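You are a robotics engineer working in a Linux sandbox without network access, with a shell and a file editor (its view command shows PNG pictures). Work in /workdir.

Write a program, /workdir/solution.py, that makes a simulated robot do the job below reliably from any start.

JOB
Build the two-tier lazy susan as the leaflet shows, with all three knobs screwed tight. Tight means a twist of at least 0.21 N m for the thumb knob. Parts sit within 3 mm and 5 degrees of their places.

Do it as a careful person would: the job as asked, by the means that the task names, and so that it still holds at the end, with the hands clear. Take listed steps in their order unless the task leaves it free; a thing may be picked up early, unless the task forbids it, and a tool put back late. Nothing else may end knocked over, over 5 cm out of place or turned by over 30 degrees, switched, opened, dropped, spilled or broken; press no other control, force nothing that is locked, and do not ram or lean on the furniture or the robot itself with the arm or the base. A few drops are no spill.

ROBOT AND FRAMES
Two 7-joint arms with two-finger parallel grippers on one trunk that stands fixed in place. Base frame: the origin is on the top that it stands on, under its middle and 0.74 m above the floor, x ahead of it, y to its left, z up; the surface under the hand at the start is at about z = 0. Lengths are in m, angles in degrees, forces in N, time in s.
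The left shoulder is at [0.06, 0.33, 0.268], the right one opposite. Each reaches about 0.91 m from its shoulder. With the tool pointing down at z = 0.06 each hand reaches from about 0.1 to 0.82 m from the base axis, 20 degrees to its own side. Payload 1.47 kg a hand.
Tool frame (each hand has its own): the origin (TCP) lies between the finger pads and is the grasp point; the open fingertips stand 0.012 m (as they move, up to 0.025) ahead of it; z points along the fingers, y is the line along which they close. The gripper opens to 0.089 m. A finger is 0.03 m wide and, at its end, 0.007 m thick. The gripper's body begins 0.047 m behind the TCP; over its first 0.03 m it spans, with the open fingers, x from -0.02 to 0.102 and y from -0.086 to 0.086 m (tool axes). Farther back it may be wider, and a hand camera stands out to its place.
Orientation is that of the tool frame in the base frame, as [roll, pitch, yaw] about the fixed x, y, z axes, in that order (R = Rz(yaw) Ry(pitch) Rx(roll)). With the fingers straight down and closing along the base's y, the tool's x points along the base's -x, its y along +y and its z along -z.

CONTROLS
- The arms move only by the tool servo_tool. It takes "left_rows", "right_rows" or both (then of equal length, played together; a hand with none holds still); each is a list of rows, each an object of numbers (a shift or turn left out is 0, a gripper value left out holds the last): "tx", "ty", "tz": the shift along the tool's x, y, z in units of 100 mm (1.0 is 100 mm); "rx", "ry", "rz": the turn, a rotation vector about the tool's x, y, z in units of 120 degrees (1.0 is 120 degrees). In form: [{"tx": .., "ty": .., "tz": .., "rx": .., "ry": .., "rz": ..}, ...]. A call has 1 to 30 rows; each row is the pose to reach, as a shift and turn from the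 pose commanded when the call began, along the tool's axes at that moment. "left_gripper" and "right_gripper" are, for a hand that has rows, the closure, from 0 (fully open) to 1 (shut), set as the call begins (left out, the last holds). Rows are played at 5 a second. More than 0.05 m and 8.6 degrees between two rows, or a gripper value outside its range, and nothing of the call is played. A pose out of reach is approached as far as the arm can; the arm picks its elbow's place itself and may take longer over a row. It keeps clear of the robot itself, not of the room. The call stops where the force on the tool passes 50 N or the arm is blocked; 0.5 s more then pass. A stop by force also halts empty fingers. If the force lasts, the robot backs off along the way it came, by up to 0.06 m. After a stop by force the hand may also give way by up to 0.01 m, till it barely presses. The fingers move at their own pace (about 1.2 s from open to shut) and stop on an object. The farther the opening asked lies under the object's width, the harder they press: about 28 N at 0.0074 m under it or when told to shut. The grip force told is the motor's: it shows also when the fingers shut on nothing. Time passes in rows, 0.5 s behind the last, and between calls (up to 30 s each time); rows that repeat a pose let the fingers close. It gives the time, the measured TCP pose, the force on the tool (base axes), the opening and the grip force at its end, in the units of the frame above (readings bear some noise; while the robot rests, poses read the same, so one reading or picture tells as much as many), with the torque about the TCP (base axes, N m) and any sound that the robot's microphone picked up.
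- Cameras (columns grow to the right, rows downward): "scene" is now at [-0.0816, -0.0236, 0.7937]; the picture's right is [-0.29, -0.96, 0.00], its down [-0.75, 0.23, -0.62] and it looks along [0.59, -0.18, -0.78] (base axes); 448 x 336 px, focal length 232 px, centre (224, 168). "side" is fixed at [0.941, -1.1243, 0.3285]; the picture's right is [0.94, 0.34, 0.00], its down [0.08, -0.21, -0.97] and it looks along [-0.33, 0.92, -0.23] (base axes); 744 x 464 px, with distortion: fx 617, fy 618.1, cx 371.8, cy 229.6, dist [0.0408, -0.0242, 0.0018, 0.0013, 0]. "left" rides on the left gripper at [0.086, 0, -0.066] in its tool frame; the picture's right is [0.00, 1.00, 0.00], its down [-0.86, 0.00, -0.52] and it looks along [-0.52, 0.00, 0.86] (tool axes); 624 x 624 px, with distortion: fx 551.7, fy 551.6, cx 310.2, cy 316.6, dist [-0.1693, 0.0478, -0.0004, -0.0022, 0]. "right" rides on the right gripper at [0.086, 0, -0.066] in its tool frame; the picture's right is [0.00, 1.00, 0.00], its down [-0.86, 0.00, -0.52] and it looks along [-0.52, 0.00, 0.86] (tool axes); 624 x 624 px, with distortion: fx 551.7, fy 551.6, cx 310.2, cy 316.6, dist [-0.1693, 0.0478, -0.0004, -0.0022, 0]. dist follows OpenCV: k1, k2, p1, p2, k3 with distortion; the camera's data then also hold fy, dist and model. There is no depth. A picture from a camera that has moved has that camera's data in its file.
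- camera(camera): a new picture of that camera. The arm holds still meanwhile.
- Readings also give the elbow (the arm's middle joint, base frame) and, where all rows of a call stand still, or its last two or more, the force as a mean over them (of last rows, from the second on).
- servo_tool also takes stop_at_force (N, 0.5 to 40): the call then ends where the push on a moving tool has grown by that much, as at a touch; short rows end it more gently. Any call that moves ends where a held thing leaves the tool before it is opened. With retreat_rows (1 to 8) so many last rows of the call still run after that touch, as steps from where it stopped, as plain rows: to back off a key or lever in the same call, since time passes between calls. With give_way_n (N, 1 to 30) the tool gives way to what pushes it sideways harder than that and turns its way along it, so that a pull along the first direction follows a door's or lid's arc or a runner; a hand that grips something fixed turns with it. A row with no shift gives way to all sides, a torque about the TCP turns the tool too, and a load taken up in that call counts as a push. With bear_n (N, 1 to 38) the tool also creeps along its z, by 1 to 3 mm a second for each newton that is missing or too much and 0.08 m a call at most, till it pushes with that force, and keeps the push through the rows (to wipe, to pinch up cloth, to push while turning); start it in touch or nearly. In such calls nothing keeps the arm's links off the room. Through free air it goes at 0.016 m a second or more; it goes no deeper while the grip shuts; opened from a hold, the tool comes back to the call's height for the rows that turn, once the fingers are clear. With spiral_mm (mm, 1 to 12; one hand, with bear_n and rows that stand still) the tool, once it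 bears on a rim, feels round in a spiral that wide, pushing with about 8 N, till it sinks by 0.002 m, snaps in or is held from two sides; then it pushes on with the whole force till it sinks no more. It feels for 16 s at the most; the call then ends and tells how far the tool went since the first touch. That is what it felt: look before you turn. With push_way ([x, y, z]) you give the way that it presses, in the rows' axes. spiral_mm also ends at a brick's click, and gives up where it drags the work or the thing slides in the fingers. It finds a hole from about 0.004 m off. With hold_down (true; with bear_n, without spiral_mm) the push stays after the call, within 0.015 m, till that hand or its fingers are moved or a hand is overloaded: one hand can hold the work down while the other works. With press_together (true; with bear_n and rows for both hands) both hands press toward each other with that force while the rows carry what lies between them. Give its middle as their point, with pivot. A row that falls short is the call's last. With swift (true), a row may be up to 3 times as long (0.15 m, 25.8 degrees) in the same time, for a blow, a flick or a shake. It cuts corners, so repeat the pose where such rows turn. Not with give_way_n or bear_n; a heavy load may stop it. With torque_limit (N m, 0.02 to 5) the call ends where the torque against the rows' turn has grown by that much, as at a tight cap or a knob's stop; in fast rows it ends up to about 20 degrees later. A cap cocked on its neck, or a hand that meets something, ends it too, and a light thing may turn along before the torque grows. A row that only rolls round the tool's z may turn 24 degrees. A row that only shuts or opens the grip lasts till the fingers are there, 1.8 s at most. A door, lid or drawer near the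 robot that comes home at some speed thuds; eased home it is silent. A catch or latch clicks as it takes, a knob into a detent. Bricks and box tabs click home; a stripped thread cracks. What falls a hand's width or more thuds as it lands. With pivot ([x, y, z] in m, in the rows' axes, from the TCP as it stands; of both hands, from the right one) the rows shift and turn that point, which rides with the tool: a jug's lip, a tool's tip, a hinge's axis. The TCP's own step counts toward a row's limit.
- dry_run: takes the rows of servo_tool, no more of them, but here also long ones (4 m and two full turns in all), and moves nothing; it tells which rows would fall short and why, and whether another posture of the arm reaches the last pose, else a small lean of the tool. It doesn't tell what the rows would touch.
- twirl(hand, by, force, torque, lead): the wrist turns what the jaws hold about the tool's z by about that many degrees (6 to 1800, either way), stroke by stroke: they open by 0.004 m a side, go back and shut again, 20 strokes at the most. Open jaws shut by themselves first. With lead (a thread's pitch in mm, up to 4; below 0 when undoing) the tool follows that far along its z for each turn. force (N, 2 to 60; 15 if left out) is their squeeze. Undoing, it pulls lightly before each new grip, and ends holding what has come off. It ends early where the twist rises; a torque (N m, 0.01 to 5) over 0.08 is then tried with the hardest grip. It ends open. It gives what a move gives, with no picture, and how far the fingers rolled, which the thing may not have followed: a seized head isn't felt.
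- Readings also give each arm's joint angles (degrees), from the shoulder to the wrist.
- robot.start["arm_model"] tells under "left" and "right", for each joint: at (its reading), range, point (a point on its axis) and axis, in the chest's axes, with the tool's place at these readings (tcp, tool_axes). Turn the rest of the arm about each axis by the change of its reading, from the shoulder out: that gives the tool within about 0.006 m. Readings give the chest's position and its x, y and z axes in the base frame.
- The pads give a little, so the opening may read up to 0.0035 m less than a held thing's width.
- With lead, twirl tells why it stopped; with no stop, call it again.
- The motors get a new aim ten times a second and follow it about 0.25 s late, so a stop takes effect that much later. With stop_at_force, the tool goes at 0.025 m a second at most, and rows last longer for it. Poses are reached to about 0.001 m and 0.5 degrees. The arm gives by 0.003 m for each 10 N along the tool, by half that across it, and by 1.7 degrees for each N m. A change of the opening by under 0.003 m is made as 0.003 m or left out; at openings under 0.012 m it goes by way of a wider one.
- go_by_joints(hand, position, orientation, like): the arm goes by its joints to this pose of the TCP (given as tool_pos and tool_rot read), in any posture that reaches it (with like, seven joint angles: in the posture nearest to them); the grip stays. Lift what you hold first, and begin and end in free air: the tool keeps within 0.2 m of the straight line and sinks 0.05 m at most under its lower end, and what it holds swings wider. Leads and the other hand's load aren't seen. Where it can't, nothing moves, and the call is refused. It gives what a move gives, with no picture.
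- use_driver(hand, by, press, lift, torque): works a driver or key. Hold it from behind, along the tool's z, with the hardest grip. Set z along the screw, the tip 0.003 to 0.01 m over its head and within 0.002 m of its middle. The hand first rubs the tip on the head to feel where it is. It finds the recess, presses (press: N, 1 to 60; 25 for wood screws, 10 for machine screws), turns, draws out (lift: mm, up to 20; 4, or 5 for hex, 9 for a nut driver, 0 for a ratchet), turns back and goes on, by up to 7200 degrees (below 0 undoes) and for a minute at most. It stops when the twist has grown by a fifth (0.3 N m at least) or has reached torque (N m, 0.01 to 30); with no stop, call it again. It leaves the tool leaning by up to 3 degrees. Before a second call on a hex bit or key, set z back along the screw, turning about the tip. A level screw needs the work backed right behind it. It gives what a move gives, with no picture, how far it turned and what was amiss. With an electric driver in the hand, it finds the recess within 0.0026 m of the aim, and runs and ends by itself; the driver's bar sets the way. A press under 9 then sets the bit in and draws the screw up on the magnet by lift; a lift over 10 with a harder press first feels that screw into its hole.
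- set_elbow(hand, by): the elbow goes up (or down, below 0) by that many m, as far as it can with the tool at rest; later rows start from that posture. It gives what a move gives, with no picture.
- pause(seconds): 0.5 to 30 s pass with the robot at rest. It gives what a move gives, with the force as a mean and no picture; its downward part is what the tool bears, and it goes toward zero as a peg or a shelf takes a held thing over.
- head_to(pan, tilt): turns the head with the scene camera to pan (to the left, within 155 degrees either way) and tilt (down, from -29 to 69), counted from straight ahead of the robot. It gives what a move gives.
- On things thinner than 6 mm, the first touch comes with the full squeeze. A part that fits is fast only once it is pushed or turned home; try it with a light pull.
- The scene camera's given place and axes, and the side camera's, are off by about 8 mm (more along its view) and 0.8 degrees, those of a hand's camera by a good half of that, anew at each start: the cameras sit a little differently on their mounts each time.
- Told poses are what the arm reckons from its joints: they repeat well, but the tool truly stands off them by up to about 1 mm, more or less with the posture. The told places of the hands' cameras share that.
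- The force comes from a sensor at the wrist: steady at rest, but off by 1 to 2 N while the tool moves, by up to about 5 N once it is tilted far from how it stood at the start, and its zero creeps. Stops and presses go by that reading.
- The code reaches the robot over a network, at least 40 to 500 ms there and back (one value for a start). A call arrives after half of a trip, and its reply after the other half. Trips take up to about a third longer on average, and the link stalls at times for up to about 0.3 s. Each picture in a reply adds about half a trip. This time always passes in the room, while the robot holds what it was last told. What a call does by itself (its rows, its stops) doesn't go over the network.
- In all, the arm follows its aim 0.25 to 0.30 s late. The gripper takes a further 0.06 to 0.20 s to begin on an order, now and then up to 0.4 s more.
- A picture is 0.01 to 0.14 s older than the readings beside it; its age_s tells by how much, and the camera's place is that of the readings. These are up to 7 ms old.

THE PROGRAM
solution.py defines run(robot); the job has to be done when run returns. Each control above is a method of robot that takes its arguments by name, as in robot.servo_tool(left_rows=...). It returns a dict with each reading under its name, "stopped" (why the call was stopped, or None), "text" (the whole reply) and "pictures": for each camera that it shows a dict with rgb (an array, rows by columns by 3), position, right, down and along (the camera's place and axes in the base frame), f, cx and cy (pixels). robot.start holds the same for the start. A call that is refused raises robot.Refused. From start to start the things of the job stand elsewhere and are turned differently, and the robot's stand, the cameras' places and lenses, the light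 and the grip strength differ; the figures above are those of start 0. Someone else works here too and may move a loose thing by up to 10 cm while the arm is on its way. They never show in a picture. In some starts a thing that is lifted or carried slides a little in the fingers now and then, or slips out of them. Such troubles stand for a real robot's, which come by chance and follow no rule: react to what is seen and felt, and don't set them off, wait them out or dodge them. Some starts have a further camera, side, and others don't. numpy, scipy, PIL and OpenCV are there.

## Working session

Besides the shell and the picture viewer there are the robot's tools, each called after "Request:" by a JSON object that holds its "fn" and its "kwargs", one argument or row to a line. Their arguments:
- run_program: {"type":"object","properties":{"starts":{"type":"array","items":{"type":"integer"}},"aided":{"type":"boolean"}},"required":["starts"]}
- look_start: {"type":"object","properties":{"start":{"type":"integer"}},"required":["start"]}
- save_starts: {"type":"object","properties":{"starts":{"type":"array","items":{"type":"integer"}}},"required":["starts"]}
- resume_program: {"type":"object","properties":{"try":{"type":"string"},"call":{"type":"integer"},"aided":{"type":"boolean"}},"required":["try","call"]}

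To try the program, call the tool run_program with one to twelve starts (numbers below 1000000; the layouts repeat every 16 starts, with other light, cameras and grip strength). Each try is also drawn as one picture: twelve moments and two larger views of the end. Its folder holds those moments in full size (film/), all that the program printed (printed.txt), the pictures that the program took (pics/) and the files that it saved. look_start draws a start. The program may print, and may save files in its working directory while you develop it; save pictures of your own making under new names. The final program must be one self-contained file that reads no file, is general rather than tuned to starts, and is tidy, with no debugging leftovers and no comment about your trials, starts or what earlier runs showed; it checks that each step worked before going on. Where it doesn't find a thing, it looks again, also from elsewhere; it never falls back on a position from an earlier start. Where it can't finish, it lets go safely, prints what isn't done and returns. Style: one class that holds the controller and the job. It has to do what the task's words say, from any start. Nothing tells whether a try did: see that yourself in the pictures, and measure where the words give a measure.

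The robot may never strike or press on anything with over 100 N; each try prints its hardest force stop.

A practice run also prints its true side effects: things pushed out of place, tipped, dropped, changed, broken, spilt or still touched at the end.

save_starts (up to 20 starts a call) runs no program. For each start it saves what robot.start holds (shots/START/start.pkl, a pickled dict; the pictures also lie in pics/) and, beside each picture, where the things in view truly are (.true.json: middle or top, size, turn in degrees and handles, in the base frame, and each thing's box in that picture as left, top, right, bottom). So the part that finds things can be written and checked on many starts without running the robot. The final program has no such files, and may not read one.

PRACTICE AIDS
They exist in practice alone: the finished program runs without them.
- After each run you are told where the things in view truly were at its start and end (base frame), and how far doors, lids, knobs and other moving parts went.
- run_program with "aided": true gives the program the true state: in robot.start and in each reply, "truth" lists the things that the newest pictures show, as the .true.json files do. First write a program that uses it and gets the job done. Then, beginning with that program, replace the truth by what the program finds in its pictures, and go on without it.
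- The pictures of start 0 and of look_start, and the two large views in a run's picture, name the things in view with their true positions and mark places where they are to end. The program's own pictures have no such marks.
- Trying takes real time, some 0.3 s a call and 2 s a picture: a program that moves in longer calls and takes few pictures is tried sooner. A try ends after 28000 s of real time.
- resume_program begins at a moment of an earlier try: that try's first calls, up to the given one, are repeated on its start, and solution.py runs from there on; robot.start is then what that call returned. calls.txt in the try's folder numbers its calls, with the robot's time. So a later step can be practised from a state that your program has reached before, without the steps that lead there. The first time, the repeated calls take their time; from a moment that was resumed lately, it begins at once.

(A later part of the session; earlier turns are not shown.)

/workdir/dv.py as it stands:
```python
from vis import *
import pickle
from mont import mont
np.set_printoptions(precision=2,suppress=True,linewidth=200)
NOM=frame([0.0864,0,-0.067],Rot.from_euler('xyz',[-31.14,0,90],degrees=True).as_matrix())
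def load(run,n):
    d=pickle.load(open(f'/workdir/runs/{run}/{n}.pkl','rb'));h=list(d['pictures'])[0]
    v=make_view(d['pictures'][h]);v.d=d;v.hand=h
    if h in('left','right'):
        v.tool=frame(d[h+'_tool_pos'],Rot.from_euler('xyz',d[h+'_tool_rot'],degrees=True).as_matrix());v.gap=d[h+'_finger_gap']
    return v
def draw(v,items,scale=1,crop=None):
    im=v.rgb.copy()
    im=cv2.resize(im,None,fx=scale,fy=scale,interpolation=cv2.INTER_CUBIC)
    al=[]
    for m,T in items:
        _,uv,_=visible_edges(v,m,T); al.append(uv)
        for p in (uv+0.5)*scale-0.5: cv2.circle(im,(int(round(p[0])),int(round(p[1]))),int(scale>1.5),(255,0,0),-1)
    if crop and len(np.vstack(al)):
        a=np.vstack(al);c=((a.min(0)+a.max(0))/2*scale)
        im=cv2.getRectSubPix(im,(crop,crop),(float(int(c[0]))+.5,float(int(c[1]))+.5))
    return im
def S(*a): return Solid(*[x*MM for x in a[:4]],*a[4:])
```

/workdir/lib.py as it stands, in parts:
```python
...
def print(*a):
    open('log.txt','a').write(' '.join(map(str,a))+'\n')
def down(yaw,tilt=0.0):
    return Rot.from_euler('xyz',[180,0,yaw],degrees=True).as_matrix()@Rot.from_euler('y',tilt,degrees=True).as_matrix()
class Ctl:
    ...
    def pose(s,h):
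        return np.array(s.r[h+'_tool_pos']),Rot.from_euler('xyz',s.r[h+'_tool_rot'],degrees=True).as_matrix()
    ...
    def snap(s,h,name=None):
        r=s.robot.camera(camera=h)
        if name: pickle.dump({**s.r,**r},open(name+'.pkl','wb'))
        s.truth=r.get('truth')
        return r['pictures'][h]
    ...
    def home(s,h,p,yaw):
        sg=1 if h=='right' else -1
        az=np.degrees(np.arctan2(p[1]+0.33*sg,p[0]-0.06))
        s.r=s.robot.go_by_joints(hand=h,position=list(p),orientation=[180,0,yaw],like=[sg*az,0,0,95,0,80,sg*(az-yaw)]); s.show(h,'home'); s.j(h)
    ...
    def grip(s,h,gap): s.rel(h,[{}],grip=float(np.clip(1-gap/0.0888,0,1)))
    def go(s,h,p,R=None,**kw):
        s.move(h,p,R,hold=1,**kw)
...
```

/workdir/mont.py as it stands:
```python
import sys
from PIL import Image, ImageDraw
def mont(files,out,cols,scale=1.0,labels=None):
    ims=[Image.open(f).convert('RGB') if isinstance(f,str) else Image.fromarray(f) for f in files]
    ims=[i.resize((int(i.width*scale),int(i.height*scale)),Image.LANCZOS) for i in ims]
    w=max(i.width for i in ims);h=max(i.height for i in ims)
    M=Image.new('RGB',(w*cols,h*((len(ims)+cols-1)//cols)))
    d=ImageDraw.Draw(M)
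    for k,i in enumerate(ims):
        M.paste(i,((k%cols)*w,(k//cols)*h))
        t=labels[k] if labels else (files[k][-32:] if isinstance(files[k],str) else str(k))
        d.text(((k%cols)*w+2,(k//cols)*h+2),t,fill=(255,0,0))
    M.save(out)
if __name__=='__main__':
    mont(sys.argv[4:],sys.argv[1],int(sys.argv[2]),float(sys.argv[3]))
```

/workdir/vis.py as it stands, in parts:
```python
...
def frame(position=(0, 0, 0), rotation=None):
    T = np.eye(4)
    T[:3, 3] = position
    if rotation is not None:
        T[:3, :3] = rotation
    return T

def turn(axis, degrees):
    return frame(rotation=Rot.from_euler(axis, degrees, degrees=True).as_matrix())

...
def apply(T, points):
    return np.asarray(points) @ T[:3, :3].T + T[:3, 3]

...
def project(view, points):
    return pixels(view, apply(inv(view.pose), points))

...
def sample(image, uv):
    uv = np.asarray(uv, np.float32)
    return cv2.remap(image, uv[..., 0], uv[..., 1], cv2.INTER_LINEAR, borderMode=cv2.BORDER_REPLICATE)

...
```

```bash
cd /workdir; grep -v -E "^(move|home)" runs/009*/log.txt | sed 's/, /,/g; s/\.0\b//g' | cut -c1-300
```

```text
    joints [-2.3,26.2,48.9,101.7,-23.4,62.5,-175.5] [0.2222,0.297,0.5162]
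  T thumb knob (0.49,-0.015,46,1,[0.13,0.16])
    joints [37,18.7,2,102.4,-1.1,59.1,131.5] [0.174,0.2421,0.5291]
rel l 490.8 -15.4 170.7 92 F 0 0.1 0.6 Tz -0.01 gap 0.0275  
rel l 490.5 -15.4 170.5 27 F -0.8 0.6 0.5 Tz -0.03 gap 0.0275 row 18 
stopped in row 18 (left hand): the torque grew by the amount asked; the commanded pose is now the measured one
  T thumb knob (0.49,-0.015,-19,0,[0.13,0.16])
rel l 491.5 -14.3 170.3 22.3 F 0.4 1.1 0.2 Tz 0.05 gap 0.0275  
       [(-8,0),(123,0),(35,0),(-24,0)]
rel l 491.8 -14.5 170.4 17.6 F 0.1 2.7 1.2 Tz 0.07 gap 0.0275  
       [(-8,0),(123,0),(34,0),(-28,0)]
rel l 491.8 -14.4 170.5 12.4 F 0.4 1.4 0.3 Tz 0.08 gap 0.0275  
       [(-8,0),(123,0),(34,0),(-34,0)]
rel l 491.4 -14.3 170.6 7.7 F 1.1 2.3 0.7 Tz 0.12 gap 0.0275  
       [(-8,0),(122,1),(33,0),(-38,0)]
rel l 491.7 -14 170.8 2.8 F 1.3 2.1 0.8 Tz 0.15 gap 0.0275  
       [(-8,0),(121,1),(32,1),(-43,1)]
rel l 492.9 -13 170.8 -2 F 1.5 3.2 1.9 Tz 0.19 gap 0.0275  
       [(-8,0),(119,1),(31,1),(-48,1)]
rel l 493.1 -12.8 171.1 -7.1 F 1.7 3.8 2.1 Tz 0.23 gap 0.0275  
       [(-8,0),(118,1),(30,1),(-52,1)]
rel l 492.6 -12.7 171.7 -11.8 F 1.8 3.8 2.4 Tz 0.24 gap 0.0275  
       [(-8,0),(117,2),(29,2),(-56,2)]
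rel l 493.6 -12.6 172.3 -17.1 F 1.6 4.5 3.6 Tz 0.26 gap 0.0275  
       [(-8,0),(115,2),(27,2),(-60,2)]
rel l 493.2 -12.3 172.6 -22.2 F 1.7 4.5 3.6 Tz 0.29 gap 0.0275  
       [(-8,0),(115,3),(26,2),(-64,2)]
rel l 493.9 -11.9 173.2 -27 F 2.1 5.7 5.1 Tz 0.32 gap 0.0275  
       [(-8,0),(113,3),(25,3),(-67,3)]
rel l 493.9 -11.8 173.5 -32 F 1.9 6 5 Tz 0.28 gap 0.0279  
       [(-8,0),(113,3),(25,3),(-68,3)]
rel l 493.7 -11.8 173.6 -37.1 F 1.2 6.2 5.9 Tz 0.25 gap 0.0275  
       [(-8,0),(114,3),(25,3),(-68,3)]
rel l 493.6 -11.8 173.7 -41.7 F 1.4 6.1 5.8 Tz 0.27 gap 0.0275  
       [(-8,0),(113,3),(25,3),(-69,3)]
rel l 493.8 -12.3 173.8 -46.7 F 0.8 6 6.2 Tz 0.26 gap 0.0275  
       [(-8,0),(113,4),(24,3),(-70,3)]
rel l 493.7 -12.5 173.7 -52.2 F 1 5.4 6.5 Tz 0.26 gap 0.0279  
       [(-8,0),(112,4),(23,4),(-71,4)]
rel l 493.4 -12.7 173.4 -57.3 F 1.8 4.2 5.1 Tz 0.23 gap 0.0275  
       [(-8,0),(112,5),(23,4),(-72,4)]
rel l 494.2 -12.1 173.3 -62 F 2.1 4.6 4.8 Tz 0.25 gap 0.0275  
       [(-8,0),(112,4),(23,4),(-72,4)]
rel l 494.2 -12.4 173.1 -66.9 F 2.6 3.8 3.8 Tz 0.28 gap 0.0275  
       [(-8,0),(111,5),(22,4),(-73,4)]
rel l 493.3 -12.4 172.4 -71.9 F 2.7 4.1 3.4 Tz 0.28 gap 0.0275  
       [(-8,0),(111,5),(22,5),(-74,5)]
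rel l 492.8 -12.8 171.9 -77.3 F 2 3.7 3.3 Tz 0.23 gap 0.0275  
       [(-8,0),(111,5),(22,5),(-74,5)]
rel l 493.4 -12.9 171.9 -82 F 2.4 3.3 2.4 Tz 0.26 gap 0.0275  
       [(-8,0),(110,5),(21,5),(-76,5)]
rel l 493.4 -12.9 171.9 -81.8 F -0.3 -0.1 -0.2 Tz 0 gap 0.0452  
```

```bash
cd /workdir
df -h /workdir | tail -1; ls runs/007_start2/pics | head -14 | tr '\n' ' '; du -sh runs/007_start2/pics
cat > e7.py <<'E'
def run(robot):
    c=Ctl(robot); L,R='left','right'
    for h,s in((L,1),(R,-1)):
        p,_=c.pose(h); c.go(h,[p[0]+.03,p[1],0.37])
    for h,s in((L,1),(R,-1)):
        c.go(h,[0.52,s*0.33,0.37]); c.home(h,[0.52,s*0.33,0.37],0)
    for i in range(3):
        for h,y in((L,0.5-0.21*i),(R,-0.08-0.21*i))[::1 if i==0 else -1]:
            c.go(h,[0.54,y,0.34],down(0,24))
        for h in(L,R): c.snap(h,f's{h[0]}{i}')
    c.go(L,[0.5,0.0,0.34],down(0,-5)); c.snap(L,'leaf')
    c.grip(L,0); c.grip(R,0); print('GRIP',c.r['left_grasp_force'],c.r['right_grasp_force'])
E
cat lib.py e7.py > solution.py
```

```text
/dev/vda        252G  1.8G   80G   3% /
000_left.json 000_left.png 000_right.json 000_right.png 000_scene.json 000_scene.png 000_side.json 000_side.png 006_left.json 006_left.png 007_right.json 007_right.png 009_scene.json 009_scene.png 28M	runs/007_start2/pics
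```

Request:
{"fn": "run_program", "kwargs": {
  "starts": [1,7,8,10],
  "aided": true
}}

```text
start 1: the program ran to its end; ended at 45 s after 22 calls; force stops 0; side effects: none; picture: runs/010_start1/film.png
truly, at the start (base frame, m): lazy susan base middle [0.521, 0.246, 0.021], turned -25.0 degrees; ball ring middle [0.66, 0.425, 0.014], turned 90.0 degrees; lower tier middle [0.546, 0.012, 0.021], turned 169.0 degrees; square post middle [0.677, 0.031, 0.066], turned 89.0 degrees; square post middle [0.681, -0.034, 0.066], turned 89.0 degrees; square post middle [0.68, -0.099, 0.066], turned 89.0 degrees; upper tier middle [0.473, 0.552, 0.017], turned -91.0 degrees; thumb knob middle [0.703, 0.527, 0.024], turned -18.0 degrees; thumb knob middle [0.612, 0.65, 0.024], turned -14.0 degrees; thumb knob middle [0.689, 0.328, 0.015], turned -23.0 degrees; lazy susan leaflet middle [0.264, 0.109, 0.133], turned 100.0 degrees; lower tier board middle [0.571, -0.078, 0.011], turned 89.0 degrees
truly, at the end (base frame, m): lazy susan base middle [0.521, 0.246, 0.021], turned -25.0 degrees; ball ring middle [0.66, 0.425, 0.014], turned 90.0 degrees; lower tier middle [0.546, 0.012, 0.021], turned 169.0 degrees; square post middle [0.677, 0.031, 0.066], turned 89.0 degrees; square post middle [0.681, -0.034, 0.066], turned 89.0 degrees; square post middle [0.68, -0.099, 0.066], turned 89.0 degrees; upper tier middle [0.473, 0.552, 0.017], turned -91.0 degrees; thumb knob middle [0.703, 0.527, 0.024], turned -18.0 degrees; thumb knob middle [0.612, 0.65, 0.024], turned -14.0 degrees; thumb knob middle [0.689, 0.328, 0.015], turned -23.0 degrees; lower tier board middle [0.571, -0.078, 0.011], turned 89.0 degrees; lazy susan leaflet middle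 [0.264, 0.109, 0.133], turned 100.0 degrees

start 7: the program ran to its end; ended at 34 s after 22 calls; force stops 0; side effects: none; picture: runs/010_start7/film.png
truly, at the start (base frame, m): lazy susan base middle [0.415, -0.045, 0.021], turned 101.0 degrees; ball ring middle [0.566, 0.172, 0.014], turned 89.0 degrees; lower tier middle [0.382, -0.356, 0.021], turned -93.0 degrees; square post middle [0.584, -0.203, 0.066], turned 91.0 degrees; square post middle [0.59, -0.268, 0.066], turned 91.0 degrees; square post middle [0.591, -0.333, 0.066], turned 91.0 degrees; upper tier middle [0.441, 0.303, 0.017], turned 54.0 degrees; thumb knob middle [0.599, 0.292, 0.024], turned -91.0 degrees; thumb knob middle [0.667, 0.363, 0.015], turned -107.0 degrees; thumb knob middle [0.537, 0.071, 0.015], turned -145.0 degrees; lazy susan leaflet middle [0.182, -0.003, 0.133], turned 96.0 degrees; lower tier board middle [0.481, -0.315, 0.011], turned 91.0 degrees; upper tier board middle [0.483, 0.259, 0.005], turned 89.0 degrees
truly, at the end (base frame, m): lazy susan base middle [0.415, -0.045, 0.021], turned 101.0 degrees; ball ring middle [0.566, 0.172, 0.014], turned 89.0 degrees; lower tier middle [0.382, -0.356, 0.021], turned -93.0 degrees; square post middle [0.584, -0.203, 0.066], turned 91.0 degrees; square post middle [0.59, -0.268, 0.066], turned 91.0 degrees; square post middle [0.591, -0.333, 0.066], turned 91.0 degrees; upper tier middle [0.441, 0.303, 0.017], turned 54.0 degrees; thumb knob middle [0.599, 0.292, 0.024], turned -91.0 degrees; thumb knob middle [0.667, 0.363, 0.015], turned -107.0 degrees; thumb knob middle [0.537, 0.071, 0.015], turned -145.0 degrees; lower tier board middle [0.481, -0.315, 0.011], turned 91.0 degrees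; lazy susan leaflet middle [0.182, -0.003, 0.133], turned 96.0 degrees; upper tier board middle [0.483, 0.259, 0.005], turned 89.0 degrees

start 8: the program ran to its end; ended at 36 s after 22 calls; force stops 0; side effects: none; picture: runs/010_start8/film.png
truly, at the start (base frame, m): lazy susan base middle [0.434, 0.021, 0.021], turned 60.0 degrees; ball ring middle [0.56, 0.225, 0.014], turned 90.0 degrees; lower tier middle [0.338, -0.34, 0.021], turned -45.0 degrees; square post middle [0.576, -0.171, 0.066], turned 88.0 degrees; square post middle [0.579, -0.236, 0.066], turned 88.0 degrees; square post middle [0.577, -0.301, 0.066], turned 88.0 degrees; upper tier middle [0.432, 0.353, 0.017], turned 55.0 degrees; thumb knob middle [0.605, 0.317, 0.024], turned -149.0 degrees; thumb knob middle [0.613, 0.449, 0.024], turned -25.0 degrees; thumb knob middle [0.391, 0.188, 0.024], turned -10.0 degrees; lazy susan leaflet middle [0.205, 0.02, 0.133], turned 90.0 degrees; lower tier board middle [0.467, -0.277, 0.011], turned 88.0 degrees; upper tier board middle [0.475, 0.31, 0.005], turned 90.0 degrees
truly, at the end (base frame, m): lazy susan base middle [0.434, 0.021, 0.021], turned 60.0 degrees; ball ring middle [0.56, 0.225, 0.014], turned 90.0 degrees; lower tier middle [0.338, -0.34, 0.021], turned -45.0 degrees; square post middle [0.576, -0.171, 0.066], turned 88.0 degrees; square post middle [0.579, -0.236, 0.066], turned 88.0 degrees; square post middle [0.577, -0.301, 0.066], turned 88.0 degrees; upper tier middle [0.432, 0.353, 0.017], turned 55.0 degrees; thumb knob middle [0.605, 0.317, 0.024], turned -149.0 degrees; thumb knob middle [0.613, 0.449, 0.024], turned -25.0 degrees; thumb knob middle [0.391, 0.188, 0.024], turned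 -10.0 degrees; lazy susan leaflet middle [0.205, 0.02, 0.133], turned 90.0 degrees; lower tier board middle [0.467, -0.277, 0.011], turned 88.0 degrees

start 10: the program ran to its end; ended at 38 s after 22 calls; force stops 0; side effects: none; picture: runs/010_start10/film.png
truly, at the start (base frame, m): lazy susan base middle [0.497, -0.088, 0.021], turned 178.0 degrees; ball ring middle [0.61, 0.075, 0.014], turned 90.0 degrees; lower tier middle [0.42, -0.476, 0.021], turned 75.0 degrees; square post middle [0.649, -0.323, 0.066], turned 86.0 degrees; square post middle [0.65, -0.388, 0.066], turned 86.0 degrees; square post middle [0.646, -0.453, 0.066], turned 86.0 degrees; upper tier middle [0.415, 0.207, 0.017], turned -2.0 degrees; thumb knob middle [0.64, 0.195, 0.024], turned -90.0 degrees; thumb knob middle [0.635, 0.26, 0.024], turned -90.0 degrees; thumb knob middle [0.613, -0.077, 0.015], turned -38.0 degrees; upper tier board middle [0.525, 0.16, 0.005], turned 90.0 degrees; lazy susan leaflet middle [0.254, -0.132, 0.133], turned 91.0 degrees
truly, at the end (base frame, m): lazy susan base middle [0.497, -0.088, 0.021], turned 178.0 degrees; ball ring middle [0.61, 0.075, 0.014], turned 90.0 degrees; lower tier middle [0.42, -0.476, 0.021], turned 75.0 degrees; square post middle [0.649, -0.323, 0.066], turned 86.0 degrees; square post middle [0.65, -0.388, 0.066], turned 86.0 degrees; square post middle [0.646, -0.453, 0.066], turned 86.0 degrees; upper tier middle [0.415, 0.207, 0.017], turned -2.0 degrees; thumb knob middle [0.64, 0.195, 0.024], turned -90.0 degrees; thumb knob middle [0.635, 0.26, 0.024], turned -90.0 degrees; thumb knob middle [0.613, -0.077, 0.015], turned -38.0 degrees; lower tier board middle [0.537, -0.426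, 0.011], turned 86.0 degrees; upper tier board middle [0.525, 0.16, 0.005], turned 90.0 degrees; lazy susan leaflet middle [0.254, -0.132, 0.133], turned 91.0 degrees
```

```bash
cd /workdir; grep -h -E "GRIP|\{" runs/01[0-3]*/log.txt | cut -c1-250; python3 - <<'E'
from dv import *
import glob,os
rs=[os.path.basename(r) for r in sorted(glob.glob('runs/01[0-3]*'))]
mont([load(r,n).rgb[::-1,::-1] for r in rs[:3] for n in 'sr2 sr1 sr0 sl2 sl1 sl0 leaf'.split()],'v/a.png',7,0.42)
E
```

```text
GRIP 22.8 17.7
GRIP 20.5 20.8
GRIP 22.5 17.8
GRIP 22.5 22.2
```

View /workdir/v/a.png

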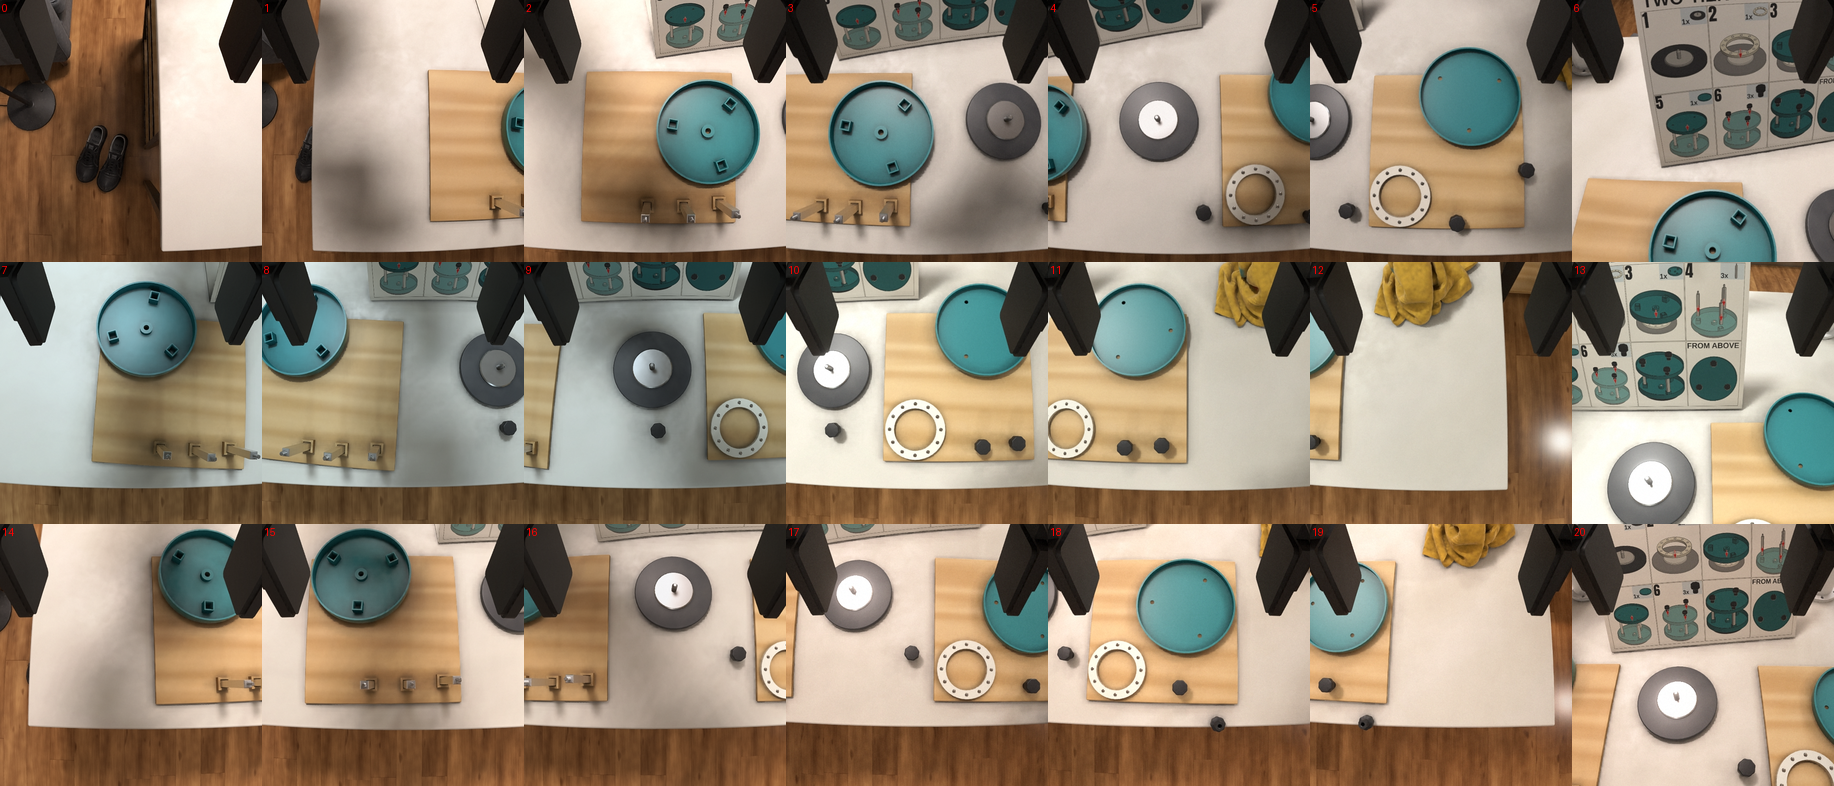

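```bash
cd /workdir
python3 - <<'E'
from dv import *
dl,dr=pickle.load(open('cal0.pkl','rb'))
V=[load('004_start0',f'leaf{i}') for i in range(5)]
for v in V:v.pose=v.told@dr
T=frame([.256,-.152,0])@turn('z',-7)
def rect(v,x0,lean,res=.0006):
    Y,Sx=np.meshgrid(np.arange(-.24,.24,res),np.arange(.33,-.03,-res))
    P=np.stack([x0-Sx*np.sin(np.radians(lean)),Y,Sx*np.cos(np.radians(lean))],-1)
    uv=project(v,apply(T,P));ok=(uv.min(-1)>0)&(uv[...,0]<623)&(uv[...,1]<430)
    return sample(v.rgb,uv),ok
from scipy.optimize import minimize
def cost(p):
    a,oa=rect(V[0],p[0]/1000,p[1],.002);c=0
    f=lambda a:(lambda g:cv2.GaussianBlur(g,(0,0),1)-cv2.GaussianBlur(g,(0,0),6))(a.mean(2))
    for v in V[1:]:
        b,ob=rect(v,p[0]/1000,p[1],.002);m=oa&ob
        c-=np.corrcoef(f(a)[m],f(b)[m])[0,1]
    return c
r=minimize(cost,[96,28],method='Nelder-Mead',options=dict(xatol=.1,fatol=1e-3));print(r.x,r.fun)
mont([rect(V[0],r.x[0]/1000,r.x[1])[0]],'v/a.png',1)
E
```

```text
[98.2  28.98] -3.679912174702094
```

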